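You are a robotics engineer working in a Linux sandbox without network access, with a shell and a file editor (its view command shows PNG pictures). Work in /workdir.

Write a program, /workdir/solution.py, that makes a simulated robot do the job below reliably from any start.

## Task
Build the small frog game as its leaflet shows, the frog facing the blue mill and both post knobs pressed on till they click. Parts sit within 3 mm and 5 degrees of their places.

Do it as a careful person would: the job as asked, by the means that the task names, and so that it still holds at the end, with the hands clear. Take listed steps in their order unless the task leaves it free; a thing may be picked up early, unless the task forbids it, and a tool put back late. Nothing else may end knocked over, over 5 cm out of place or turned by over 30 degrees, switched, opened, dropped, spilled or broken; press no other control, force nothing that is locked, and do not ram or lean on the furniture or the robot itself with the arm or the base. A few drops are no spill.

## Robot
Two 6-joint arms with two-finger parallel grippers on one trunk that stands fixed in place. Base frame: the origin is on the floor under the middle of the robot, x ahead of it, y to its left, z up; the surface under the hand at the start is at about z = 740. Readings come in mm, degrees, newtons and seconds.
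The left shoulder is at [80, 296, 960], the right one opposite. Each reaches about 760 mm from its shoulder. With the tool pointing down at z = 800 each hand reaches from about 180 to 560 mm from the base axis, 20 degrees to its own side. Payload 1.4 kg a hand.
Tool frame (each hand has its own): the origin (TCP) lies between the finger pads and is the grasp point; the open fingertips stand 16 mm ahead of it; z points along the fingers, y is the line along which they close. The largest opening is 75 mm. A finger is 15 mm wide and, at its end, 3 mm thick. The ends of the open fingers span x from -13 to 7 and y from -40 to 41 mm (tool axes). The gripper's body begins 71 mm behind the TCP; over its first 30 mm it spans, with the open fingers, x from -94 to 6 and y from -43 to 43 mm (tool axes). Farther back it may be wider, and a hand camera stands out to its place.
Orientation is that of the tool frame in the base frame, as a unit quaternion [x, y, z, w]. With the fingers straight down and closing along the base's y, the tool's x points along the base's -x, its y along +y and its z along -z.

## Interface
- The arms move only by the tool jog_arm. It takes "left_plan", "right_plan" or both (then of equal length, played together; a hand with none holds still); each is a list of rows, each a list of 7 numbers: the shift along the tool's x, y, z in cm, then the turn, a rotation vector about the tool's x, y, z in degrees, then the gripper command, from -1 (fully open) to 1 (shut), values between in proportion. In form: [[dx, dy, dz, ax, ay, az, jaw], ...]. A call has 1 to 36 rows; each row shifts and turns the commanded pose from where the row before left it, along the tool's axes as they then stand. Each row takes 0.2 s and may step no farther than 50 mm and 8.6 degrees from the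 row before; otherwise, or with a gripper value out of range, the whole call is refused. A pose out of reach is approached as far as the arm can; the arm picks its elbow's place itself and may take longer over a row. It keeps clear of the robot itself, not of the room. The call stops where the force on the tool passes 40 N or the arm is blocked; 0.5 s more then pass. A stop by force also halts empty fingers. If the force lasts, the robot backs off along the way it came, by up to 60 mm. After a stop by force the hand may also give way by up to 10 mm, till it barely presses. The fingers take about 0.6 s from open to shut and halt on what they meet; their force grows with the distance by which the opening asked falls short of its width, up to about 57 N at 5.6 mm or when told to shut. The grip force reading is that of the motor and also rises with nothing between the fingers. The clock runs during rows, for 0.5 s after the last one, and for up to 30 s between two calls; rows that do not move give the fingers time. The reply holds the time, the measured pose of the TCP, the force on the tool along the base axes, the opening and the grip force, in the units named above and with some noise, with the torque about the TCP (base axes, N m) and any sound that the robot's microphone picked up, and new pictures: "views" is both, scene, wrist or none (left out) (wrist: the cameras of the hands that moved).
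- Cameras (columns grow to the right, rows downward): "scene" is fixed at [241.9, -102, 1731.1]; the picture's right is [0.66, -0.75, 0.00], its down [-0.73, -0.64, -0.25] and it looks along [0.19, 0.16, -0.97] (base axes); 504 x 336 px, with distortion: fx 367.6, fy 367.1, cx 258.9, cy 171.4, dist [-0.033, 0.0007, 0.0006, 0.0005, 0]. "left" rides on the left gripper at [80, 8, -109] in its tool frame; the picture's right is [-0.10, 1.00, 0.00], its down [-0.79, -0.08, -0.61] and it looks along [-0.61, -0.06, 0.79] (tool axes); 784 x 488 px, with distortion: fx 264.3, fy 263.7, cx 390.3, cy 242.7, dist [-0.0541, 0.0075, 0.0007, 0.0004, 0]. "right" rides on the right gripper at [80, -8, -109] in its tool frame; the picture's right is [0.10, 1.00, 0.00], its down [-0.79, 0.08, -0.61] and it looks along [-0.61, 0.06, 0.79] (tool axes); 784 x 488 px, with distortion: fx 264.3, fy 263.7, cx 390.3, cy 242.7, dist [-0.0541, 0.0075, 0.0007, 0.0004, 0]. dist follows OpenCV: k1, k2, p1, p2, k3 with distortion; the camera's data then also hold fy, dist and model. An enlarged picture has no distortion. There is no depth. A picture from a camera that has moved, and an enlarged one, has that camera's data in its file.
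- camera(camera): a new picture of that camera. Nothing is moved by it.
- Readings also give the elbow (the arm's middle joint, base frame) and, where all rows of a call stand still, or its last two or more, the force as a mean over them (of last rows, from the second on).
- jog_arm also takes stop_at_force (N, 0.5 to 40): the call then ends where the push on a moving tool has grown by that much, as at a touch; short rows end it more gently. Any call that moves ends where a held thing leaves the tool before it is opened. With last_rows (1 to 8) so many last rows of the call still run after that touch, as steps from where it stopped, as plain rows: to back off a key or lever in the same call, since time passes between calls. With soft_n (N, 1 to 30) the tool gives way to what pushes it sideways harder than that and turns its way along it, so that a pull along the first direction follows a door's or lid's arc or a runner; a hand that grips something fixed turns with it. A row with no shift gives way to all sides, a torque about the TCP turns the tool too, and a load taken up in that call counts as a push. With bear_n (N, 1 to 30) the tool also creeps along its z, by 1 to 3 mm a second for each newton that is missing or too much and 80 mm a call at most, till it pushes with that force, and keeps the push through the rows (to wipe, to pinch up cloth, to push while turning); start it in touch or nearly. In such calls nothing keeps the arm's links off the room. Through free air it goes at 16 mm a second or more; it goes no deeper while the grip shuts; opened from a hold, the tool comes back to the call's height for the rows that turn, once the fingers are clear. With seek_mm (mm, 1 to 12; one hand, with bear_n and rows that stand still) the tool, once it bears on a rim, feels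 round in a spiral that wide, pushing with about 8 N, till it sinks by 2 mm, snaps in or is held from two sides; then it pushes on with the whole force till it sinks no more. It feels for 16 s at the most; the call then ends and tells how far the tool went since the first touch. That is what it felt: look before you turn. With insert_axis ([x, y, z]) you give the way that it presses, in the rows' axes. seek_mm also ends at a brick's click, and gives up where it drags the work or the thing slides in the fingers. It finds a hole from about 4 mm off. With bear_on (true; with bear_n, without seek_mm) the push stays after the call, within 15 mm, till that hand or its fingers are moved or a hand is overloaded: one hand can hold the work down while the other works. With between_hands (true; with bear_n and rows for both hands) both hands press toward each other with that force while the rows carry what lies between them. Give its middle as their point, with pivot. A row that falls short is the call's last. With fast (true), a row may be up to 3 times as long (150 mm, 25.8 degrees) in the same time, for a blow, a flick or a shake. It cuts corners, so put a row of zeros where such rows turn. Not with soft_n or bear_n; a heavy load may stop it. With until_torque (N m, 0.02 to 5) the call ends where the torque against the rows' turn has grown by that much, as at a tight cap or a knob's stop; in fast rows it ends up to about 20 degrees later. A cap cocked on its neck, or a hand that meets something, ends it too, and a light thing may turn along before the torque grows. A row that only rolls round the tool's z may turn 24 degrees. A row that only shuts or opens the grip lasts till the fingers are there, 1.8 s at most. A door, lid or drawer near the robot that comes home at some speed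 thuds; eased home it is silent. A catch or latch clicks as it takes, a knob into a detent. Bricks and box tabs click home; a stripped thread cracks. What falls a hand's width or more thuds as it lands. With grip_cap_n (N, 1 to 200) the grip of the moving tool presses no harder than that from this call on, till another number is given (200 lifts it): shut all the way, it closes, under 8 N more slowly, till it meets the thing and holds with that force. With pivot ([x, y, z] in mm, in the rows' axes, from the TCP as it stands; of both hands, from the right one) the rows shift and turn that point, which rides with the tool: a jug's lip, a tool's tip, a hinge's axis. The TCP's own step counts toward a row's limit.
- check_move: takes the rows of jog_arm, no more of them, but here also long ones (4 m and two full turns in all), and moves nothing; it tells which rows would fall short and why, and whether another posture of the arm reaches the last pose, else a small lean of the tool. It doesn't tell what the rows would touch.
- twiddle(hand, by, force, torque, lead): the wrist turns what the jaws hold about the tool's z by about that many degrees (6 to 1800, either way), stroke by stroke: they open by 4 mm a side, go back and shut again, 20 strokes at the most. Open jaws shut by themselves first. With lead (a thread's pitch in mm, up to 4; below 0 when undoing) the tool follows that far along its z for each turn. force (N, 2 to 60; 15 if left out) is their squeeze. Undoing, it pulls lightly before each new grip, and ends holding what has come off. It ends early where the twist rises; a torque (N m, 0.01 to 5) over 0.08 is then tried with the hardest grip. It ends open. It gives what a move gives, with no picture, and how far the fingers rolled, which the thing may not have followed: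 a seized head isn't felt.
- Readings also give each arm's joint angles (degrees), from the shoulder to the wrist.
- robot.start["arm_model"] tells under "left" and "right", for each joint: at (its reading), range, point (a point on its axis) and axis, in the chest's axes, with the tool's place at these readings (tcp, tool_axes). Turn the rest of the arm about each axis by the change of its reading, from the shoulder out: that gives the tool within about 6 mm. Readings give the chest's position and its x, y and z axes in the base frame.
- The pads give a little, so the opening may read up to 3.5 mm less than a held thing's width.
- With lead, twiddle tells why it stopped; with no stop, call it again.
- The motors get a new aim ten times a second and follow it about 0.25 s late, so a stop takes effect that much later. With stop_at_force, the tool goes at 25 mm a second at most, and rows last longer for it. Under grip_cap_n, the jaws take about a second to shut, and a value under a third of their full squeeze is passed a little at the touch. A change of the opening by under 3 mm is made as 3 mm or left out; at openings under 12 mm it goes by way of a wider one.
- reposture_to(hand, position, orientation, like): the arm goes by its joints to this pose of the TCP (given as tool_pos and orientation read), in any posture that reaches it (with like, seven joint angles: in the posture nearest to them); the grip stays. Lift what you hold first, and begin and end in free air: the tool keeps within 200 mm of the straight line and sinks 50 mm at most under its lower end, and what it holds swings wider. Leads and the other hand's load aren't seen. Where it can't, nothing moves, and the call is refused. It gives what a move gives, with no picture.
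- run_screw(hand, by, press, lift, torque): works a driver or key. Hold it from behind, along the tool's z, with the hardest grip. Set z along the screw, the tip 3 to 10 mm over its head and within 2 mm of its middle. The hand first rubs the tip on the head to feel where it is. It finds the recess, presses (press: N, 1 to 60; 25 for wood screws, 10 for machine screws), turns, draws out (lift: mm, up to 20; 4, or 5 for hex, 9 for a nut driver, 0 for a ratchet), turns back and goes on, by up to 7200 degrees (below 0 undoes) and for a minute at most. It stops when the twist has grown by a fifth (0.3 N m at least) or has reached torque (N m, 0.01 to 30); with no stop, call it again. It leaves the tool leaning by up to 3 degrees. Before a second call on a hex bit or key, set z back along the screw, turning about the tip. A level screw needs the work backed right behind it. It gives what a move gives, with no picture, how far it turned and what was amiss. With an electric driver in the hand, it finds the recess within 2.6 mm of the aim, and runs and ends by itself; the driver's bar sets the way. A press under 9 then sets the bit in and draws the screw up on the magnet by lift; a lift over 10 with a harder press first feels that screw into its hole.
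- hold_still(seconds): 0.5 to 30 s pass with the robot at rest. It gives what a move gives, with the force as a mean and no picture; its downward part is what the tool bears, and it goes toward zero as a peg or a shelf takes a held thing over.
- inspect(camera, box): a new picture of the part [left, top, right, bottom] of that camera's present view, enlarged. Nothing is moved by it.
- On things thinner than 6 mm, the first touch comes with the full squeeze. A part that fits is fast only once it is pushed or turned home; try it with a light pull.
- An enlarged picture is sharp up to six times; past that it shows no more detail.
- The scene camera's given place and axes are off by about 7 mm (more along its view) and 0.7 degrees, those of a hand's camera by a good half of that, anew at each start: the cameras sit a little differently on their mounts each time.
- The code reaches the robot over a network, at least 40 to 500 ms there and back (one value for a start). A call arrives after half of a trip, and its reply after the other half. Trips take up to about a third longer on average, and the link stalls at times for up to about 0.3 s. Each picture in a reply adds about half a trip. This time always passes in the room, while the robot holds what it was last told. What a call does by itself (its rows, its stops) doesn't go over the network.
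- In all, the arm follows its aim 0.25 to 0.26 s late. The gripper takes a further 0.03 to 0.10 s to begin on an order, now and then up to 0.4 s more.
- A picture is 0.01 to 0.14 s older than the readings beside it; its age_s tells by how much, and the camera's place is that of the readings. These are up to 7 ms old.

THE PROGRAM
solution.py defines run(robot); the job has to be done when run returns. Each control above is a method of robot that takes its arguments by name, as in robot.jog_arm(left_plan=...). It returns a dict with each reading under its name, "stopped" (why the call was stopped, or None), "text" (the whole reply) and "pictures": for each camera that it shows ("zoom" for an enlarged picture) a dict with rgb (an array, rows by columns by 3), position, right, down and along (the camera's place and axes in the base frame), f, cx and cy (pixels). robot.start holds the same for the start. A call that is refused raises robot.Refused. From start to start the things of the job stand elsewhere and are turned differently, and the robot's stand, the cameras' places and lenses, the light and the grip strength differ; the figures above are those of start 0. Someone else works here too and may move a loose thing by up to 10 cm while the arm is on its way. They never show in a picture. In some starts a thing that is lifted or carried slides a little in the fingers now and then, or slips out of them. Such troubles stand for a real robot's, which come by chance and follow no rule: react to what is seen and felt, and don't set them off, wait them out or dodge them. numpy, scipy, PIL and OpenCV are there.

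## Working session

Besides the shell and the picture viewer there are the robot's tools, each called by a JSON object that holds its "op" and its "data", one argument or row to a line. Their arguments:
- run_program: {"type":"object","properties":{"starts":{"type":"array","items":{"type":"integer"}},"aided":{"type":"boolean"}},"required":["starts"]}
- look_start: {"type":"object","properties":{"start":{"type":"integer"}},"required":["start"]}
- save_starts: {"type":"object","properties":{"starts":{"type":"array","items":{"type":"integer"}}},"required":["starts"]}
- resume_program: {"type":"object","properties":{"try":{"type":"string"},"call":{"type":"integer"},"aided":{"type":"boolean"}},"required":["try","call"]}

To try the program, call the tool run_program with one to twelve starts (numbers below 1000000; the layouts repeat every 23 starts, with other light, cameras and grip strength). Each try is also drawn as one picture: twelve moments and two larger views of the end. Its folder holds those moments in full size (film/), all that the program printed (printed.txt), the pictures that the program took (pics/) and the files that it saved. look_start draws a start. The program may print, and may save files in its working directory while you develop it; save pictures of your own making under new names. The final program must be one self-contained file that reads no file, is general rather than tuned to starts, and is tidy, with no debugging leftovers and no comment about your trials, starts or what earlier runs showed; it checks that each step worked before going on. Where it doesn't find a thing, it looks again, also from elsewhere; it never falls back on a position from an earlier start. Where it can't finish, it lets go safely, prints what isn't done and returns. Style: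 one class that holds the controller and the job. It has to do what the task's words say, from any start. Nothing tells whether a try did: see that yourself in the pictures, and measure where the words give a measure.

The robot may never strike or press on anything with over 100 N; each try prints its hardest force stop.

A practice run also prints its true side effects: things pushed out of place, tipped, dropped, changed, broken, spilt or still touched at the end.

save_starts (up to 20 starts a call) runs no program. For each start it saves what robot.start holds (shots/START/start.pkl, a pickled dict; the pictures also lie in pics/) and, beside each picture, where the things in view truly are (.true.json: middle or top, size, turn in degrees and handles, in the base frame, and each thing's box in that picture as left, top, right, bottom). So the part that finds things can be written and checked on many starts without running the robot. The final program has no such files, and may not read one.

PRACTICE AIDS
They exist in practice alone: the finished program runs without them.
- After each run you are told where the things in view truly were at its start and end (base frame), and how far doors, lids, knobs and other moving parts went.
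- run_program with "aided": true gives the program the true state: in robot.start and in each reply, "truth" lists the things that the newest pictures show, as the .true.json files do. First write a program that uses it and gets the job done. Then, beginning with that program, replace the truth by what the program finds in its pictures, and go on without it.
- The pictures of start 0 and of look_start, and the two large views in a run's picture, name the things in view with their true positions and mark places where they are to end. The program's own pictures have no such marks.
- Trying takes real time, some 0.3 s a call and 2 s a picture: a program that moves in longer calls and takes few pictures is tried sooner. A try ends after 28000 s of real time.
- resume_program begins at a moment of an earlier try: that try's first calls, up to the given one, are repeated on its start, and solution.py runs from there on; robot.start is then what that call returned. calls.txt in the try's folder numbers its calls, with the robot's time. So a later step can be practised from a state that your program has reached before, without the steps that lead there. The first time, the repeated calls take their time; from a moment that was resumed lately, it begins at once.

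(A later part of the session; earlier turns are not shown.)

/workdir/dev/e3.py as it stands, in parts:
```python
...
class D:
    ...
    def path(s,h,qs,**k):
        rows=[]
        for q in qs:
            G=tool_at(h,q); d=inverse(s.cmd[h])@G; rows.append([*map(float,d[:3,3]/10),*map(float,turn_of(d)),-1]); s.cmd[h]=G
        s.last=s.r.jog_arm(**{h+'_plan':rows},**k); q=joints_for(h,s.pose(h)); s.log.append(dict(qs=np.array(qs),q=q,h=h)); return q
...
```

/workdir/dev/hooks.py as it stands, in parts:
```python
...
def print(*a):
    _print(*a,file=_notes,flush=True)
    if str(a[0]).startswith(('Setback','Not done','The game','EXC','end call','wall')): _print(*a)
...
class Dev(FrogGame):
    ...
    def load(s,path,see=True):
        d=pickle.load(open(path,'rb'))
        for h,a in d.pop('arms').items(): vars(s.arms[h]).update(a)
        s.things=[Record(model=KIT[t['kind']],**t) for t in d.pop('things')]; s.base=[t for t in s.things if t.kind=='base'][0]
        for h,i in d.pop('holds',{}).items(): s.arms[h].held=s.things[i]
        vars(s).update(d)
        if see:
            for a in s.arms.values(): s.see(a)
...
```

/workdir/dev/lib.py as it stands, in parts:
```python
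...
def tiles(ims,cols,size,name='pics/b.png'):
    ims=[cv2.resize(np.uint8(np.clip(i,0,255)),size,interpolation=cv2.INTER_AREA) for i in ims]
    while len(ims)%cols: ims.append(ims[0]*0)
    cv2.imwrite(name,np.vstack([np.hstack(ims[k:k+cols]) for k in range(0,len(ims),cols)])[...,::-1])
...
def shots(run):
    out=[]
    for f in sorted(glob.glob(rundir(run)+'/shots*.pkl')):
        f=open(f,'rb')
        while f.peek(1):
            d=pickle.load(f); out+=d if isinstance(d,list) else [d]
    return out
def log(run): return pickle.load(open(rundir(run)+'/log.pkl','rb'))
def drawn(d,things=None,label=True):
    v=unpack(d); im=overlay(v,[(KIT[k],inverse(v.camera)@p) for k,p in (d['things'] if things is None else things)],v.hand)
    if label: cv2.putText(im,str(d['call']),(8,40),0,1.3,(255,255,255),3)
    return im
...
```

View /workdir/pics/b.png

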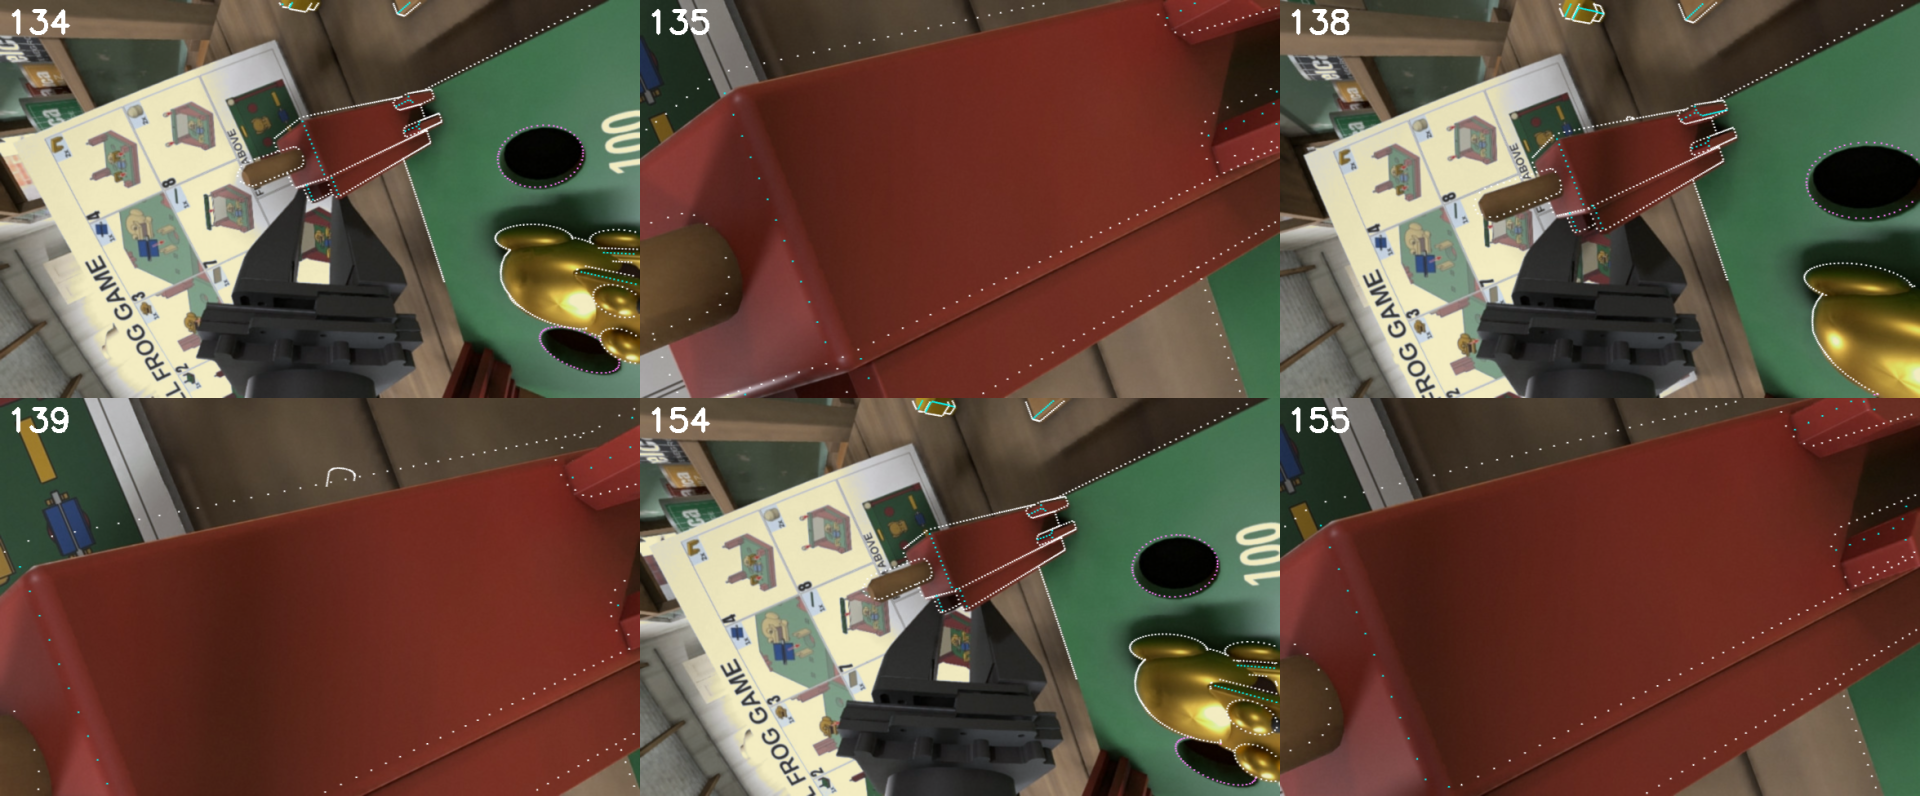

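```bash
cd /workdir && sed -n '/^def visible_outline/,$p' src/d_vision.py; grep -n "^def " src/f_find.py src/b_shapes.py src/a_math.py | cut -d: -f3 | tr '\n' ' '; sed -n '/^def shifted_to_match/,/^def /p;/^def in_place/,/^def /p;/^def settled/,/^def /p' src/f_find.py
```

```text
def visible_outline(view, model, at, others, count):
    """About so many outline points of the model, which lies at that pose in the camera's frame."""
    eye = inverse(at)[:3, 3]
    pixel = max(norm(eye - model.middle) - model.radius / 2, 40) / view.focal[0]
    line = outline(model, eye, max(2 * pixel, 16 * model.radius / count))
    line.points, line.across = carry(at, line.points), line.across @ at[:3, :3].T
    keep = (line.points[:, 2] > 25) & within(view, project(view, line.points), 3)
    for other, other_at in others:
        back = inverse(other_at)
        keep[keep] = ~hidden(other, back[:3, 3], carry(back, line.points[keep]))
    return Record(**{key: value[keep] for key, value in vars(line).items()})


def find_edges(view, line, reach, inward):
    """For each outline point, the three best edges of the picture across it, within reach pixels.

    inward is what an edge counts that has the model's colour on both sides, or a dull colour for cream in the shade.
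    """
    pixels = project(view, line.points)
    along = project(view, line.points + 0.05 * unit(np.cross(line.points, line.across))) - pixels
    normals = unit(along[:, ::-1] * (1, -1))
    normals *= np.sign((normals * (project(view, line.points + 0.05 * line.across) - pixels)).sum(1))[:, None]
    stride = max(0.5, reach / 16)
    side = int(np.ceil(2.0 / stride))
    steps = np.arange(-int(reach / stride) - side - 1, int(reach / stride) + side + 2) * stride
    track = pixels[:, None] + steps[None, :, None] * normals[:, None]
    profile = sum(sample(view.rgb, track + k * unit(along)[:, None]) * SHADE for k in (-1, 0, 1)) / 3
    slope = ndimage.gaussian_filter1d(profile, max(0.7, 0.6 / stride), axis=1, order=1, mode="nearest")
    slope = np.sqrt((slope ** 2).sum(2) + 2 * slope.var(2) * 3)[:, side:-side]
    inner, outer = profile[:, :-2 * side], profile[:, 2 * side:]
    contrast = np.log(outer + 12) - np.log(inner + 12)
    strength = np.sqrt((contrast ** 2).mean(2) + 3 * contrast.var(2))
    rows = np.arange(len(pixels))
    like_in = likeness(inner)
    like_in[..., CREAM] = np.maximum(like_in[..., CREAM], inward * (1 - like_in[..., :CREAM].max(-1)))
    like_in, like_out = like_in[rows, :, line.colour], likeness(outer)[rows, :, line.colour]
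    kind = line.kind[:, None]
    fits = np.where(kind == 1, like_in * (1 - (1 - inward) * like_out), np.where(
        kind == 2, like_in * (contrast.mean(2) < 0), inward * np.minimum(like_in, like_out)))
    weight = (strength ** 2 / (strength ** 2 + 0.12 ** 2) * (0.1 * inward + fits))[:, 1:-1]
    before, here, after = slope[:, :-2], slope[:, 1:-1], slope[:, 2:]
    weight *= (here > before) & (here >= after) & (here > 0.25 * ndimage.maximum_filter1d(here, 2 * side + 1, axis=1))
    places = steps[side + 1:-side - 1] + stride * np.clip(0.5 * (after - before) / (2 * here - before - after + 1e-6), -0.5, 0.5)
    best = np.argsort(-weight, 1)[:, :3]
    return Record(pixels=pixels, normals=normals, places=np.take_along_axis(places, best, 1),
                  weights=np.take_along_axis(weight, best, 1))


def match_edges(view, points, edges, origin, swell, spread):
    """Misses (pixels), weights and the misses' slopes with respect to a shift and turn about the origin."""
    pixels = project(view, points)
    misses = edges.places - (((pixels - edges.pixels) * edges.normals).sum(1) + swell)[:, None]
    weights = edges.weights / (1 + (misses / spread) ** 2) ** 2
    pick = np.arange(len(points)), weights.argmax(1)
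    slopes = np.stack([((project(view, points + 0.01 * axis) - pixels) * edges.normals).sum(1) * 100 for axis in (X, Y, Z)], 1)
    return misses[pick], weights[pick], np.c_[slopes, np.radians(np.cross(points - origin, slopes))]


def fit(model, start, sights, slack, doubt=(30.0, 20.0), count=500, by_last=False):
    """Refines the model's pose on the edges in the sights, each (view, camera's pose, other models and poses).

    slack is how far (mm) the start may be off; doubt is how firmly it is kept (mm and degrees, or a
    6 x 6 information matrix). The model may be a little too stout or slim, and each of several cameras a little
    out of place; by_last takes the last one's place for exact. The result tells how well the outline matched.
    """
    size = 7 + 3 * len(sights)
    exact = [(by_last or len(sights) == 1) and norm(camera[:3, 3] - sights[-1][1][:3, 3]) < 0.5 for _, camera, _ in sights]
    prior = np.diag(np.r_[np.ones(6), ROUGH, np.repeat(np.where(exact, 1e-3, [view.wobble for view, _, _ in sights]), 3)] ** -2.0)
    prior[:6, :6] = np.diag(np.repeat(doubt, 3) ** -2.0) if np.ndim(doubt) == 1 else doubt
    middle = pose(model.middle)
    at, swell, nudges = start @ middle, 0.0, np.zeros((len(sights), 3))
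    finest = min(norm(at[:3, 3] - camera[:3, 3]) / view.focal[0] for view, camera, _ in sights)
    rounds = [slack * 0.45 ** k for k in range(8) if slack * 0.45 ** k > 3 * finest] + [3 * finest]
    for reach in rounds:
        found = []
        for k, (view, camera, others) in enumerate(sights):
            back = inverse(camera)
            here = back @ pose(nudges[k]) @ at
            line = visible_outline(view, model, here @ inverse(middle), [(m, back @ p) for m, p in others],
                                   count if reach == rounds[-1] else count // 2)
            if len(line.points) > 3:
                scale = view.focal[0] / norm(here[:3, 3])
                edges = find_edges(view, line, max(3.0, reach * scale), 0.4 - 0.35 * ramp(reach, 1.0, 3.0))
                found.append((k, view, back, carry(inverse(here), line.points), edges, scale, line.kind > 0))
        if not found:
            return Record(pose=start, score=0.0, share=0.0, points=0)
        for narrow in (0.6, 0.45, 0.3, 0.22):
            information, pull, matched, total = np.zeros((size, size)), np.zeros(size), 0.0, 0
            for k, view, back, points, edges, scale, contour in found:
                here, spread = back @ pose(nudges[k]) @ at, max(3.0, reach * scale) * narrow
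                misses, weights, slopes = match_edges(view, carry(here, points), edges, here[:3, 3], swell * scale * contour, spread)
                slopes = (slopes.reshape(-1, 2, 3) @ back[:3, :3]).reshape(-1, 6)
                slopes = np.c_[slopes, scale * contour, np.kron(np.eye(len(sights))[k], slopes[:, :3])]
                trust = weights / (spread ** 2 + (ROUGH * scale) ** 2) * min(0.5, 40 / len(points))
                information += slopes.T @ (slopes * trust[:, None])
                pull += slopes.T @ (misses * trust)
                matched += np.minimum(2.5 * weights, 1)[contour].sum()
                total += contour.sum()
            step = np.linalg.solve(information + prior, pull + prior @ np.r_[offset(at, start @ middle), -swell, -nudges.ravel()])
            at, swell, nudges = moved(at, step[:6]), swell + step[6], nudges + step[7:].reshape(-1, 3)
    return Record(pose=at @ inverse(middle), score=matched, share=matched / max(total, 1), points=total)


def best_fit(model, starts, *how):
    """The fit, from one of the starts, that matches the most edges."""
    return max((fit(model, start, *how) for start in starts), key=lambda result: result.score)


def hopped(result, about, steps, model, *how):
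    """The result, fitted anew from these steps (shifts and turns in the frame about) to either side, for as long as that pays."""
    hops = about @ moved(np.eye(4), np.vstack([steps, np.negative(steps)])) @ inverse(about)
    for _ in range(4):
        before, result = result, unless_beaten(result, 1.08, model, hops @ result.pose if result.share < 0.8 else [], *how)
        if result is before:
            break
    return result


def unless_beaten(result, by, model, starts, *how):
    """The result, or else a fit from one of the starts that is so many times as good."""
    best = max([result] + [fit(model, start, *how) for start in starts], key=lambda other: other.score * other.share)
    return best if best.score * best.share > by * result.score * result.share else result
def sheet(view, model, at, grow=0) def grey_balance(view, tool) def uncovered(view, covers) def table_grid(cell) def votes(views, maps, masks, points) def colour_map(view, colour, scale=1.0) def standing_poses(model, views, covers, count) def colour_spots(views, colour, covers, floor, region) def blob_at(sight, colour, point, radius, covers) def tangent_planes(blob) def poses_within(model, blobs, near, turns, count) def overlap(model, at, blob) def recognise(model, point, blobs, sights, things) def shifted_to_match(view, model, at, reach) def levelled(at) def settled(model, at, reach=5) def in_place(kind, at, place) def gap_between(thing, other) def bare_table(views, things) def convex(points, colour, fillet=0.0) def block(xs, ys, zs, colour, fillet=0.0, frame=np.eye(4)) def prism(outline, axis, ends, colour, fillet=0.0) def ring(radius, count) def lathe(profile, axis, middle, colour, count=20) def oval(middle, radii, colour) def loft(sections, colour) def rim(outline, height, colour) def square(x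, y, side) def shape(pieces, rims=(), spacing=None) def together(models) def depth_in(pieces, points) def skin_of(pieces, spacing) def distance_to(model, points) def hidden(model, eye, points) def outline(model, eye, spacing) def turn(vector) def turn_of(matrix) def pose(place=(0, 0, 0), axes=np.eye(3)) def spin(vector) def inverse(m) def carry(m, points) def norm(v) def unit(v) def offset(a, b) def moved(m, step) def apart(a, b) def between(a, b, shares) def raised(m, height) def heading(m) def shifted_to_match(view, model, at, reach):
    """The pose swung about the camera, by up to reach pixels, so that its outline best parts its colours from the rest."""
    line = visible_outline(view, model, inverse(view.camera) @ at, view.hand, 300)
    keep = (line.kind == 1) & (line.colour != PLAIN)
    if keep.sum() < 5:
        return at
    pixels, colours = project(view, line.points[keep]), line.colour[keep]
    normals = unit(project(view, line.points[keep] + 0.05 * line.across[keep]) - pixels)
    shifts = np.array(list(itertools.product(np.linspace(-reach, reach, 31), repeat=2)))
    inner, outer = (np.clip(pixels + shifts[:, None] + k * max(1, reach / 30) * normals, 0, view.size - 1).astype(int) for k in (-1.5, 2.5))
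    like = likeness(view.rgb * SHADE)
    gains = (like[inner[..., 1], inner[..., 0], colours] - like[outer[..., 1], outer[..., 0], colours]).sum(1)
    before, after = rays_of(view, pixels.mean(0) + [(0, 0), shifts[gains.argmax()]])
    return view.camera @ spin(np.degrees(np.cross(before, after))) @ inverse(view.camera) @ at


def levelled(at):
def settled(model, at, reach=5):
    """The pose, set on the table if the model is within reach of it."""
    height = carry(at, model.corners)[:, 2].min() - TABLE
    return raised(at, -height) if height < reach else at


def in_place(kind, at, place):
def in_place(kind, at, place):
    """Whether a part seen at that pose is so near the place that it has to be in its seat. The mill may be turned about its axle."""
    model = KIT[kind]
    lean = np.degrees(norm(at[:3, 0] - place[:3, 0] if kind == "mill" else at[:3, 2] - place[:3, 2]))
    turned = at[:3, 0] @ place[:3, 0] < 0.9
    return norm((carry(at, model.middle) - carry(place, model.middle)) / (6, 6, 4.2)) < 1 and lean < 6 and not turned


def gap_between(thing, other):
```

```bash
cd /workdir && sed -n '/PICK sun/,$p' runs/040_start77/notes.txt | cut -c1-170; echo; sed -n '/PICK sun/,$p' runs/040_start71/notes.txt | cut -c1-170
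```

```text
== call 505 t=1185 cpu=492 PICK sun right w10 d4 sq1 c8.3 tilt 4 from (475 -229 743 y-89 t52) to (572 -308 740 y-107 t0)
confirm sun 0.72 0.72 127 [ 0.2  1.1 -0.2 -0.2  0.3 -0.3]
confirm sun 0.72 0.0 126 [ 0.  -0.1  0.  -0.3  0.1  0.1]
confirm sun 0.72 0.0 128 [ 0.  -0.1  0.  -0.2  0.   0. ]
gripped sun 10.2 9.0 0.7
  in hand 0.05 16 [-2.   0.2 -0.  -0.2 -0.   0.2] 1
  -- put, call 518
  in hand 0.7 146 [ 1.8 -0.1 -0.  -0.2 -0.2 -0.1] 1
down 0.5 2.4 [0.1, -1.1, 2.8]
confirm sun 0.3 0.31 283 [ 1.3 -4.1  0.7 -0.   0.3 -2.8]
Setback: the sun is not where it was
   (call 529)
  -- search, call 529
spot sun 0.51 [ 305. -203.  756.]
== call 543 t=1288 cpu=531 PICK sun right w10 d4 sq1 c0.6 tilt 18 from (309 -223 743 y-79 t50) to 0
confirm sun 0.42 0.43 282 [ 1.  -1.  -0.9  0.4 -1.6  0.1]
confirm sun 0.42 0.46 594 [ 1.8 -2.7 -5.4 -0.1  0.5 -0.4]
confirm sun 0.43 0.43 885 [ 0.4 -0.7 -0.8 -0.1  0.2  0.2]
gripped sun 10.2 9.0 1.9
  in hand 0.53 177 [-0.8 -1.1 -1.5  0.1  0.2  0.7] 1
  -- put, call 555
  in hand 0.56 161 [ 0.5  0.   0.5 -0.1 -0.2 -0.3] 1
  in hand 0.56 164 [-0.  -0.  -0.  -0.   0.1 -0. ] 1
hover sun [-0.7 -1.4 24.4 -0.3 -0.7  0. ] 1.59
entered [ 0.5 -0.3  3.9  0.1 -0.4 -0.3] [5.3, 0.5, 0.1]
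lowered [ 0.7 -0.7 -0.8  0.1 -0.6 -0. ] [-0.4, -0.3, 0.6]
sits sun False 0.24 311 [-0.   3.5  6.3 -1.1 -4.2 11.4]
sits sun False 0.12 627 [ 1.6  3.4  0.5 -1.6 -6.6  1.6]
Setback: the sun is not in its place
   (call 577)
  -- search, call 577
spot sun 0.75 [541. -50. 905.]
== call 597 t=1430 cpu=600 PICK sun right w40 d12 sq1 c8.6 tilt 55 from (539 -27 891 y96 t60) to 0
confirm sun 0.47 0.47 364 [ 1.1  0.  -0.3 -0.2 -0.  -0. ]
confirm sun 0.5 0.54 724 [ 0.3  0.1 -0.2 -0.1  0.4 -0.2]
confirm sun 0.52 0.59 1085 [ 0.2 -0.1 -0.1 -0.   0.3 -0.2]
gripped sun 40.0 38.3 2.2
  in hand 0.66 338 [ 0.9 -0.6 -0.   0.3  0.4 -0.6] 1
  -- put, call 610
  in hand 0.69 349 [ 0.2  0.1 -0.1 -0.4 -0.2 -0. ] 1
  in hand 0.65 349 [-0.1 -0.   0.  -0.1  0.3  0. ] 1
hover sun [-1.7  0.9 16.7  0.3 -0.6  0.1] 1.98
entered [ 0.6  0.1  4.   0.1 -0.1 -0.1] [0.0, 0.2, 1.2]
lowered [ 1.2 -0.1  0.2  0.2 -0.2  0.1] [-1.4, -0.2, 1.2]
sits sun True 0.42 297 [ 1.  -0.1 -0.1 -0.4  0.2 -0.7]
sits side board True 0.76 378 [ 0.6 -0.   0.1  0.2 -0.   0.2]
sits side board True 0.83 260 [ 0.5 -0.5 -0.4 -1.   0.4 -0.2]
sits bridge True 0.61 647 [-0.1 -0.4 -0.7 -0.3  0.3  1. ]
sits bridge True 0.57 762 [-0.2 -0.4 -0.8 -0.3  0.4  0.5]
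sits mill True 0.57 919 [-0.1  0.4 -1.2 -0.4 -0.   0.3]
sits frog True 0.45 1208 [-0.3  0.  -1.2  0.2  0.   0.3]
sits sun True 0.72 653 [ 0.4 -0.1  0.4  0.2  0.1  0.8]
The game is built.
end call 641 t=1526 cpu=628
wall 2528 mem 657

== call 464 t=1030 cpu=398 PICK sun right w10 d4 sq1 c2.3 tilt 45 from (440 -88 740 y-82 t5) to 0
confirm sun 0.4 0.42 373 [ 4.1  1.1 -2.9  0.4 -0.4 -1. ]
confirm sun 0.33 0.28 614 [-0.9  0.5 -3.8  0.1 -0.3  0.7]
confirm sun 0.62 0.73 666 [-1.   0.1 -4.8 -0.   1.7  0.3]
gripped sun 10.2 9.0 1.9
  in hand 0.66 299 [ 1.1  0.  -4.6  1.  65.8 -0.2] 1 taken 0.29 322 other 0.66 299 [ 3.5 -0.3 -4.5  1.2 66.  -1.8]
  -- put, call 477
Setback: there is nowhere to put the sun
   (call 477)
  -- put, call 478
Setback: there is nowhere to put the sun
   (call 478)
  -- put, call 478
Setback: no clear way for the right arm
   (call 480)
  -- put, call 480
  in hand 0.52 294 [ 0.1  0.2  0.9 -0.2 -0.6 -0.2] 1 taken 0.25 297 other 0.52 294 [ 2.9 -0.1 -3.6  1.5 66.1 -1.6]
down 0.5 2.0 [-0.2, 0.0, 2.2]
down -2.0 -1.1 [0.6, 0.1, 1.4]
down -4.5 -3.2 [0.4, 1.3, 0.4]
down -7.0 -3.7 [-1.7, -4.7, 2.2]
confirm sun 0.48 0.49 357 [0.7 1.  0.4 0.5 0.9 1.1]
== call 495 t=1132 cpu=452 PICK sun left w10 d9 sq1 c1.3 tilt 36 from (288 244 743 y-106 t60) to 0
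confirm sun 0.7 0.76 315 [ 5.9  6.9 -1.5  1.2  0.3 -0.5]
confirm sun 0.64 0.66 673 [ 1.7 -0.3 -1.6 -0.3  0.4 -0. ]
confirm sun 0.64 0.61 1039 [ 0.1  0.1 -1.6 -0.9  0.4 -0. ]
gripped sun 10.2 9.0 1.8
  in hand 0.72 289 [-2.2 -0.2 -0.2  0.1 -0.   0.3] 1
  -- put, call 510
  in hand 0.68 289 [-0.1  0.1  0.1  0.1 -0.1 -0.3] 1
  in hand 0.69 290 [ 0.   0.1 -0.3 -0.  -0.  -0. ] 1
hover sun [-3.8 -0.1 20.2  0.3  1.4 -0.5] 3.81
  in hand 0.71 290 [-0.   0.   0.  -0.1  0.1 -0.1] 1
hover sun [ 0.3 -0.8 18.3  0.1 -0.1 -0.6] 0.93
entered [-0.5  0.   1.4 -0.2 -0.1 -0. ] [6.7, -3.7, 0.7]
lowered [-0.7 -0.3  0.5 -0.2 -0.1 -0.1] [4.1, -2.4, 6.2]
sits sun True 0.69 351 [ 0.4  0.7 -0.2  0.7 -0.2  0.4]
sits side board True 0.78 253 [-0.4 -0.2 -0.3 -0.3 -0.7  0.1]
sits side board True 0.63 258 [-1.  -0.2  0.3  1.2 -0.3  0. ]
sits bridge True 0.66 692 [ 0.3 -0.2  0.2 -0.1 -0.4 -0. ]
sits bridge True 0.73 771 [ 0.1 -0.6  0.1  0.   0.2  0.2]
sits frog True 0.4 1194 [-0.2  0.3 -0.5  0.2  1.1 -0.5]
sits sun True 0.77 549 [ 0.3  1.2  1.1  0.2 -0.2 -0.1]
sits mill True 0.62 899 [ 0.3  0.6 -0.2  0.1 -0.  -0. ]
The game is built.
end call 545 t=1231 cpu=484
wall 2133 mem 661
```

```bash
cd /workdir && export OMP_NUM_THREADS=1 && cat > dev/t72.py <<'E'
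exec(open('/workdir/dev/lib.py').read())
ims=[]
for a in sys.argv[1:]:
    run,lo,hi=a.split(':'); S=shots(run)
    for i,d in enumerate(S):
        if d['dist'] is None and int(lo)<=d['call']<=int(hi): ims.append(drawn(d))
tiles(ims,6,(320,200))
E
python3 dev/t72.py 040_start77:505:577 040_start71:464:480
```

```text
(no output)
```

View /workdir/pics/b.png

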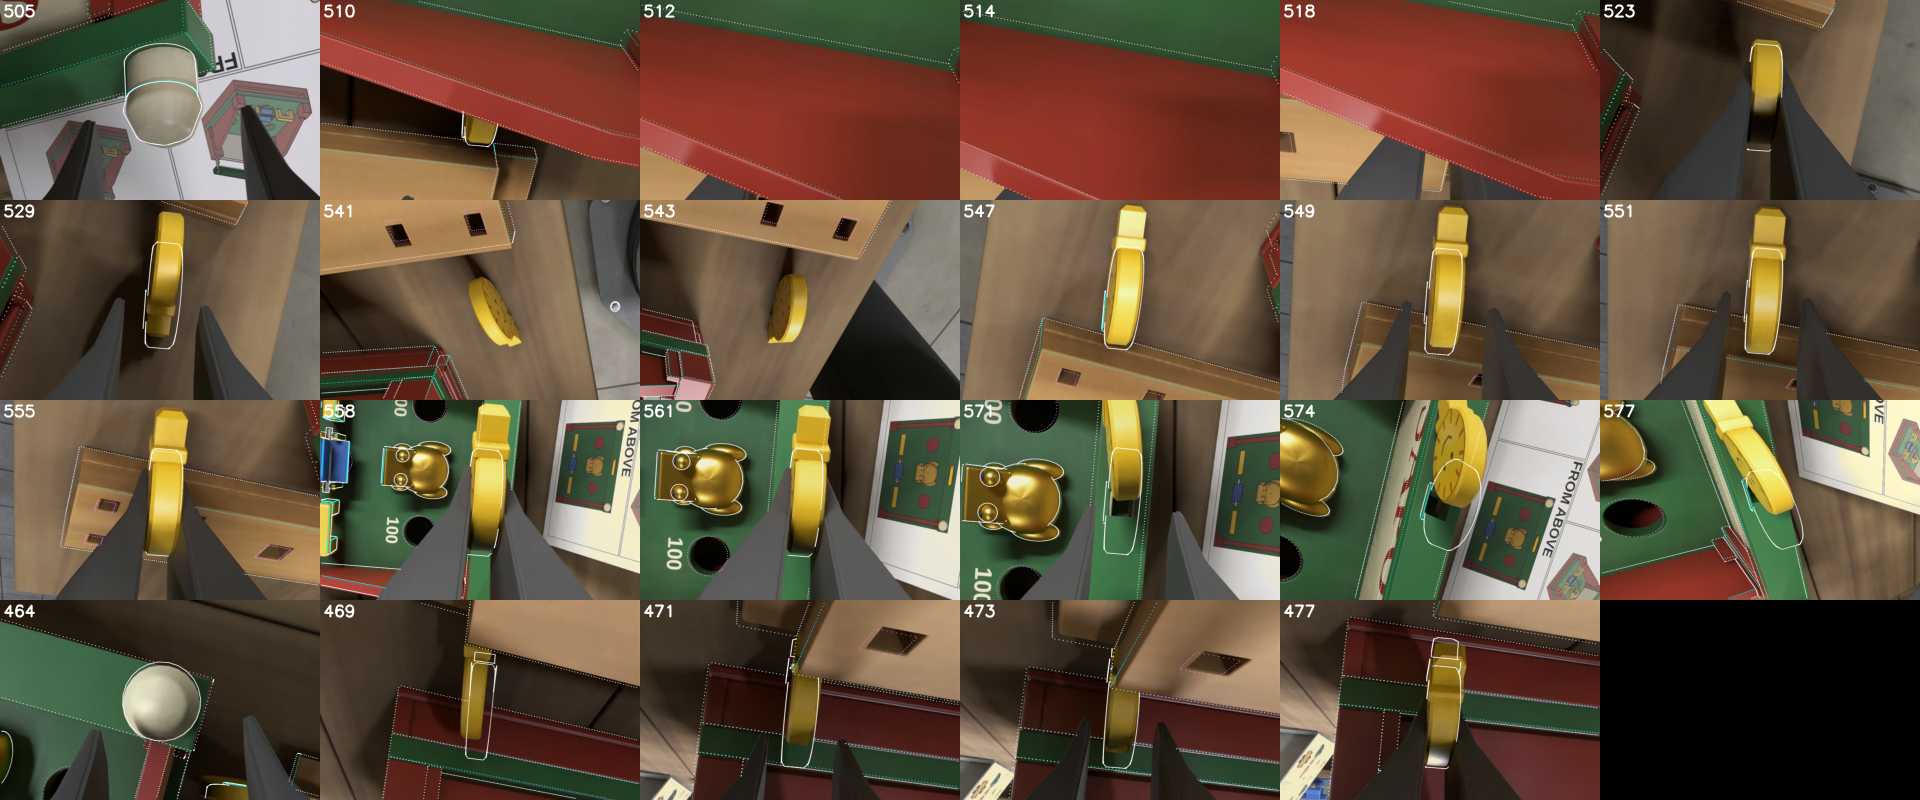

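```bash
cd /workdir && sed -n '/^def recognise/,/^def /p' src/f_find.py; sed -n '/^def hidden/,/^def /p' src/b_shapes.py; sed -n '/call 349/,/PICK rail/p' runs/040_start81/notes.txt | grep -v "^pull\|^down" | cut -c1-170;  sed -n '/call 560/,/PICK back/p' runs/040_start81/notes.txt | grep -v "^pull\|^down" | cut -c1-170 | tail -22
```

```text
def recognise(model, point, blobs, sights, things):
    """The model's best fit to the blobs at the point, in any attitude; its merit tells how good that is.

    It should neither sink into the table nor float over it and the things.
    """
    def judged(start):
        result = fit(model, start, sights, 6, count=300)
        skin = carry(result.pose, model.skin)
        height = skin[:, 2].min() - TABLE
        afloat = min([height] + [distance_to(thing.model, carry(inverse(thing.pose), skin)).min() for thing in things])
        cover = np.mean([overlap(model, result.pose, blob) for blob in blobs])
        result.merit = result.share * (0.3 + cover) / (1 + max(-height - 6, afloat - 6, 0) / 8)
        return result

    level = np.array([turn(yaw * Z) @ turn(rest) for yaw in range(0, 360, 6) for rest, _ in model.rests])
    resting = poses_within(model, blobs, point, level, 3) + [pose(point - model.middle)]
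    starts = poses_within(model, blobs, point, TURNS, 5) + resting + [settled(model, at, 30) for at in resting]
    best = max(map(judged, starts), key=lambda result: result.merit)
    return max([best] + [judged(best.pose @ twin) for twin in model.twins], key=lambda result: result.merit)


def shifted_to_match(view, model, at, reach):
def hidden(model, eye, points):
    """Which of the points the model hides from the eye (all in the model's frame)."""
    rays = points - eye
    ways = unit(rays)
    to_balls = model.balls[:, :3] - eye
    passing = (to_balls ** 2).sum(1) - (ways @ to_balls.T) ** 2 < model.balls[:, 3] ** 2
    out = np.zeros(len(points), bool)
    for piece, near in zip(model.pieces, passing.T):
        which = np.flatnonzero(near & ~out)
        if len(which):
            slope = rays[which] @ piece.planes[:, :3].T
            at = -(piece.planes[:, :3] @ eye + piece.planes[:, 3] + 0.08 + 0.33 * piece.fillet) / (slope + 1e-12)
            enter, leave = np.where(slope < 0, at, 0).max(1), np.where(slope < 0, 1, at).min(1)
            out[which] = enter < np.minimum(leave, 1)
    return out


def outline(model, eye, spacing):
== call 349 t=796 cpu=346 PICK side board right w8 d12 sq1 c4.5 tilt 40 from (537 79 750 y6 t0) to 0
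confirm side board 0.78 0.81 164 [ 1.4  3.6 -0.6  2.9  1.   0.9]
confirm side board 0.82 0.78 323 [ 2.3  0.3 -0.4  0.6  0.5  0.2]
gripped side board 8.0 7.0 3.5
  unslot 1.5 3.4 17 1
  in hand 0.61 206 [ 1.4  4.2 -0.5 -0.8 -0.5 -0.1] 1
  -- put, call 366
Setback: the side board has slipped out of the fingers
   (call 367)
  -- search, call 369
spot back board 0.75 [528. 152. 796.]
spot side board 0.28 [520.  66. 836.]
== call 386 t=901 cpu=386 PICK side board right w8 d4 sq1 c9.5 tilt 71 from (550 74 853 y-1 t119) to (284 -288 740 y93 t0)
confirm side board 0.04 0.04 171 [ 0.1  1.  -0.2  0.2  0.1  2.6]
Setback: the side board is not where it was
   (call 390)
  -- search, call 390
spot side board 0.21 [532.  61. 773.]
spot side board 0.16 [457.  56. 797.]
spot side board 0.51 [510.  66. 785.]
== PULL call 440 (28,)
stroke right 24 [-14.5   1.2   0.    0.    0.   -3.5] [13.5  1.2  0.   0.   0.  -3.5]
stroke right 17 [-11.1   1.    0.    0.    0.    2.8] [ 2.4  2.2  0.   0.   0.  -0.7]
== call 486 t=1176 cpu=499 PICK side board left w8 d12 sq1 c7.4 tilt 25 from (510 65 750 y5 t2) to (324 116 740 y-35 t0)
confirm side board 0.93 0.95 152 [-0.3  1.2  0.   1.5  0.4  0.4]
confirm side board 0.86 0.77 221 [ 0.9  0.5 -1.4  0.2  0.2  0.1]
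gripped side board 8.0 7.0 3.1
  unslot 1.5 -0.2 23 3
  in hand 0.93 167 [-0.  -1.8 -0.6  0.3  0.6 -0.1] 1
  -- put, call 503
  in hand 0.96 167 [ 0.3  0.   1.   0.1 -0.5 -0. ] 1
confirm side board 0.97 0.97 185 [-0.8 -0.1  0.9  0.   0.1  0. ]
== call 515 t=1252 cpu=525 PICK side board right w8 d4 sq1 c1.3 tilt 24 from (335 128 740 y-12 t0) to 0
confirm side board 0.84 0.84 221 [ 1.  -0.   0.   0.1 -0.3  0.1]
confirm side board 0.78 0.82 478 [ 1.4 -0.3 -1.3  0.2 -0.2  0.1]
gripped side board 8.0 7.0 0.9
  in hand 0.83 195 [ 0.7 -0.1  0.4 -0.4  0.5 -0.3] 1
  -- put, call 526
  in hand 0.68 201 [-0.1 -0.1 -0.1 -0.4 -1.4  0.3] 1
watch 0.48 [ 327.6   55.7 1096.8]
  in hand 0.68 341 [-0.1  0.  -1.4  0.3 -1.6 -0. ] 2
hover side board [-17.3   0.5  37.4  -0.1  -1.   -0. ] 17.35
  in hand 0.7 339 [-0.1 -0.   0.1 -0.1  0.2  0.1] 2
hover side board [ 0.6  0.  36.1  0.1  0.4 -0. ] 0.64
entered [-0.9 -0.5 20.2 -0.1  0.2  0. ] [0.4, -0.3, 0.7]
lowered [ 0.4  0.   2.5 -0.1  0.1  0. ] [0.1, -0.1, 4.2]
  wiggle 4 [ 0.6  0.1  1.6 -0.2 -0.8  0.1] [-3.4, -2.4, 4.3] False
  wiggle 6 [ 1.9 -0.3  1.3 -0.3 -1.3  0. ] [-2.9, -2.1, 6.4] False
  wiggle 8 [ 1.2  1.5  1.9  0.1 -0.6  0.4] [-3.2, -1.0, 6.3] False
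  wiggle 8 [ 1.3  1.2  1.4  0.1 -0.7  0.2] [-3.7, -1.3, 7.9] False
sits side board True 0.79 299 [ 1.9  0.1  0.7 -0.7  0.  -0.1]
Setback: no hand can get at the back board
   (call 547)
Setback: the back board cannot be got at as it seems to lie
   (call 547)
  -- search, call 547
spot back board 0.99 [529. 144. 795.]
Setback: no hand can get at the back board
   (call 560)
Setback: no hand can get at the back board
   (call 560)
Setback: the back board cannot be got at as it seems to lie
   (call 560)
  -- search, call 560
spot back board 0.62 [531. 142. 787.]
== call 573 t=1455 cpu=634 PICK back board right w8 d4 sq1 c3.8 tilt 59 from (533 140 744 y-174 t4) to 0
confirm back board 0.38 0.38 170 [2.9 3.6 3.4 0.7 0.2 1. ]
confirm back board 0.33 0.46 417 [ 1.   0.1  3.1  1.  -1.1 -0.6]
gripped back board 8.0 7.2 1.2
  unslot 1.5 1.0 6 0
  in hand 0.39 220 [ 0.2  0.4 -0.8  0.7  2.3  0.3] 1 taken 0.39 220 other 0.52 211 [ 3.5 -0.4 -3.1 -0.2  1.3 -0.4]
  -- put, call 585
  in hand 0.65 210 [ 1.3 -0.2  0.6 -0.5 -2.3 -0.7] 1
watch 0.52 [ 309.9  -52.1 1127.7]
  in hand 0.79 442 [ 3.4 -0.1  0.3 -0.4  0.6  0.4] 2
hover back board [ 0.1 -2.3 95.1 -0.1  1.1  0.8] 2.76
entered [ 0.3 -0.5 82.6 -0.1 -0.1 -0.2] [5.1, 0.5, 0.7]
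lowered [ 0.8  0.7  2.7 -0.  -0.1 -0.1] [-2.0, -0.9, 0.6]
  wiggle 4 [ 1.3  2.   2.5  0.3 -0.3 -0. ] [0.1, -1.0, 2.4] False
  wiggle 6 [ 1.2  2.8  2.4  0.6 -0.5  0.3] [0.4, -1.1, 3.1] False
  wiggle 8 [ 0.   3.9  2.2  1.  -0.2  0.5] [5.0, -1.6, 4.3] False
  wiggle 8 [-0.1  3.8  1.7  1.2 -0.3  0.5] [4.4, -1.2, 2.4] False
sits back board True 0.91 178 [ 0.4  0.2  0.1  0.2 -0.6 -0.3]
== call 604 t=1536 cpu=657 PICK rail right w24 d12 sq1 c3.7 tilt 24 from (285 -28 741 y-85 t0) to 0
   (call 560)
Setback: no hand can get at the back board
   (call 560)
Setback: the back board cannot be got at as it seems to lie
   (call 560)
  -- search, call 560
spot back board 0.62 [531. 142. 787.]
== call 573 t=1455 cpu=634 PICK back board right w8 d4 sq1 c3.8 tilt 59 from (533 140 744 y-174 t4) to 0
```

```bash
cd /workdir && export OMP_NUM_THREADS=1 && python3 - <<'E'
exec(open('/workdir/dev/lib.py').read())
S=shots('040_start81')
tiles([drawn(d) for d in S if 353<=d['call']<=412],5,(384,239))
E
```

```text
(no output)
```

View /workdir/pics/b.png

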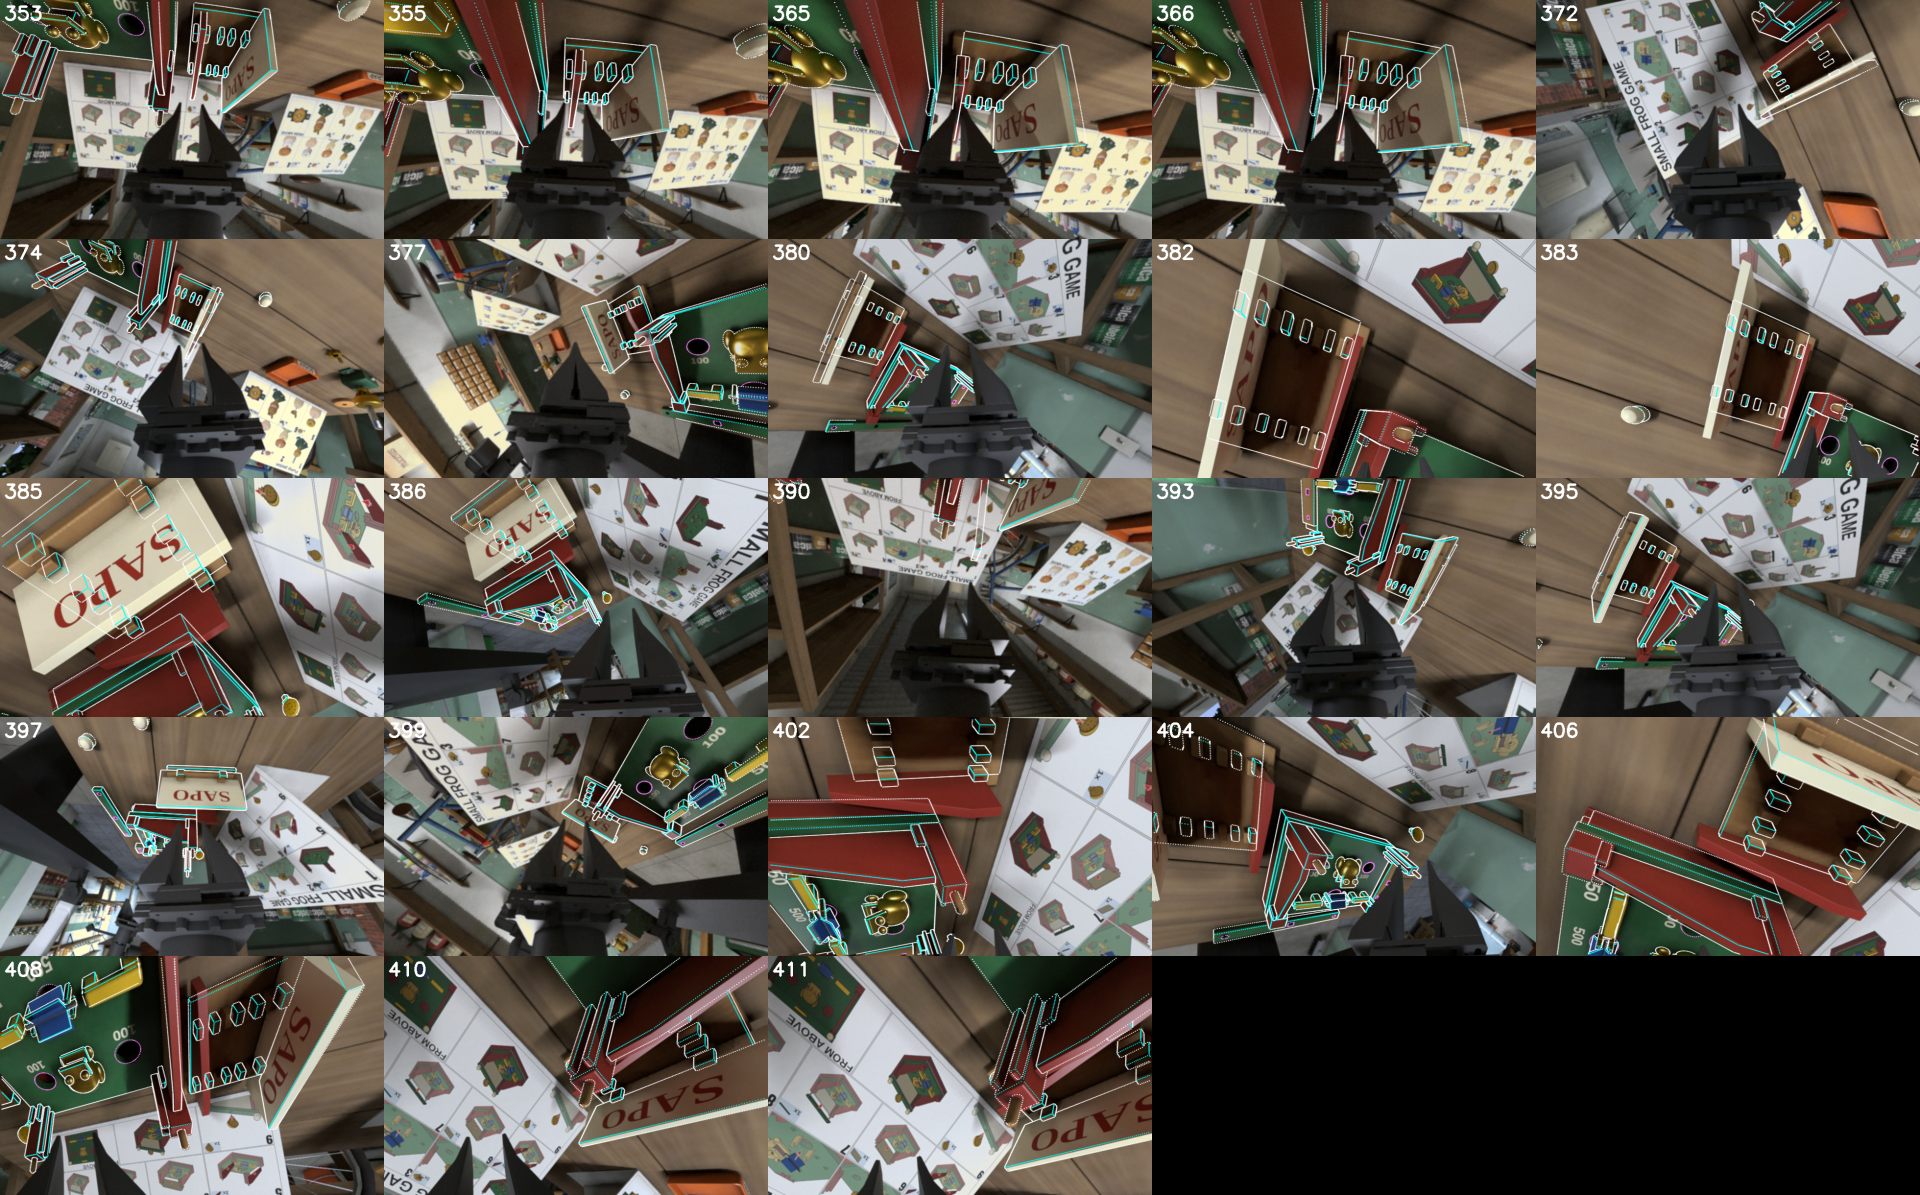

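```bash
cd /workdir && export OMP_NUM_THREADS=1 && cat > dev/t73.py <<'E'
exec(open('/workdir/dev/lib.py').read())
n=0
for d in sorted(glob.glob('runs/0[3-9]*_start*')):
    if not os.path.exists(d+'/log.pkl'): continue
    st,L=pickle.load(open(d+'/log.pkl','rb')); n+=1
    notes=open(d+'/notes.txt').read().split('\n') if os.path.exists(d+'/notes.txt') else []
    for i,(nm,k,o,aim) in enumerate(L):
        if 'left the tool' in str(o.get('text','')):
            h='left' if 'left_plan' in k else 'right'
            j=max(q for q in range(i) if h+'_plan' in L[q][1] and L[q][1][h+'_plan'][-1][6]<0.99)
            pk=[l for l in notes if l.startswith('== call') and int(l.split()[2])<=i]
            print(d[5:],i+1,pk[-1].split('PICK')[1][:28] if pk else '', 'calls since',i-j,'t %.1f'%(o['clock']-L[j][2]['clock']),np.array(o[h+'_tool_pos'])-L[j][2][h+'_tool_pos'],o.get('heard'))
print(n)
E
python3 dev/t73.py
```

```text
030_start1 367  calls since 3 t 5.9 [  32.3 -132.    14.4] thud
037_start2 590  knob left w23 d12 sq1 c4.2  calls since 56 t 78.8 [ 236.7 -246.6  174.5] snap
038_start2 237  bridge right w46 d9 sq1 c9. calls since 4 t 8.6 [ 33.4 -28.7  60.4] thud
039_start57 357  mill right w37 d9 sq0 c11.5 calls since 7 t 14.5 [-261.9   69.5  129.2] None
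039_start63 305  rail right w24 d12 sq1 c2.5 calls since 2 t 3.0 [ 2.3 -1.4 31.2] None
040_start74 204  bridge right w12 d9 sq1 c0. calls since 2 t 3.5 [ 2.  -0.7 29.7] None
040_start81 367  side board right w8 d12 sq1 calls since 5 t 9.1 [-20.2 -14.2 112.5] None
040_start84 195  rail right w24 d12 sq1 c9.3 calls since 2 t 3.6 [ 1.9  0.3 30.4] None
47
```

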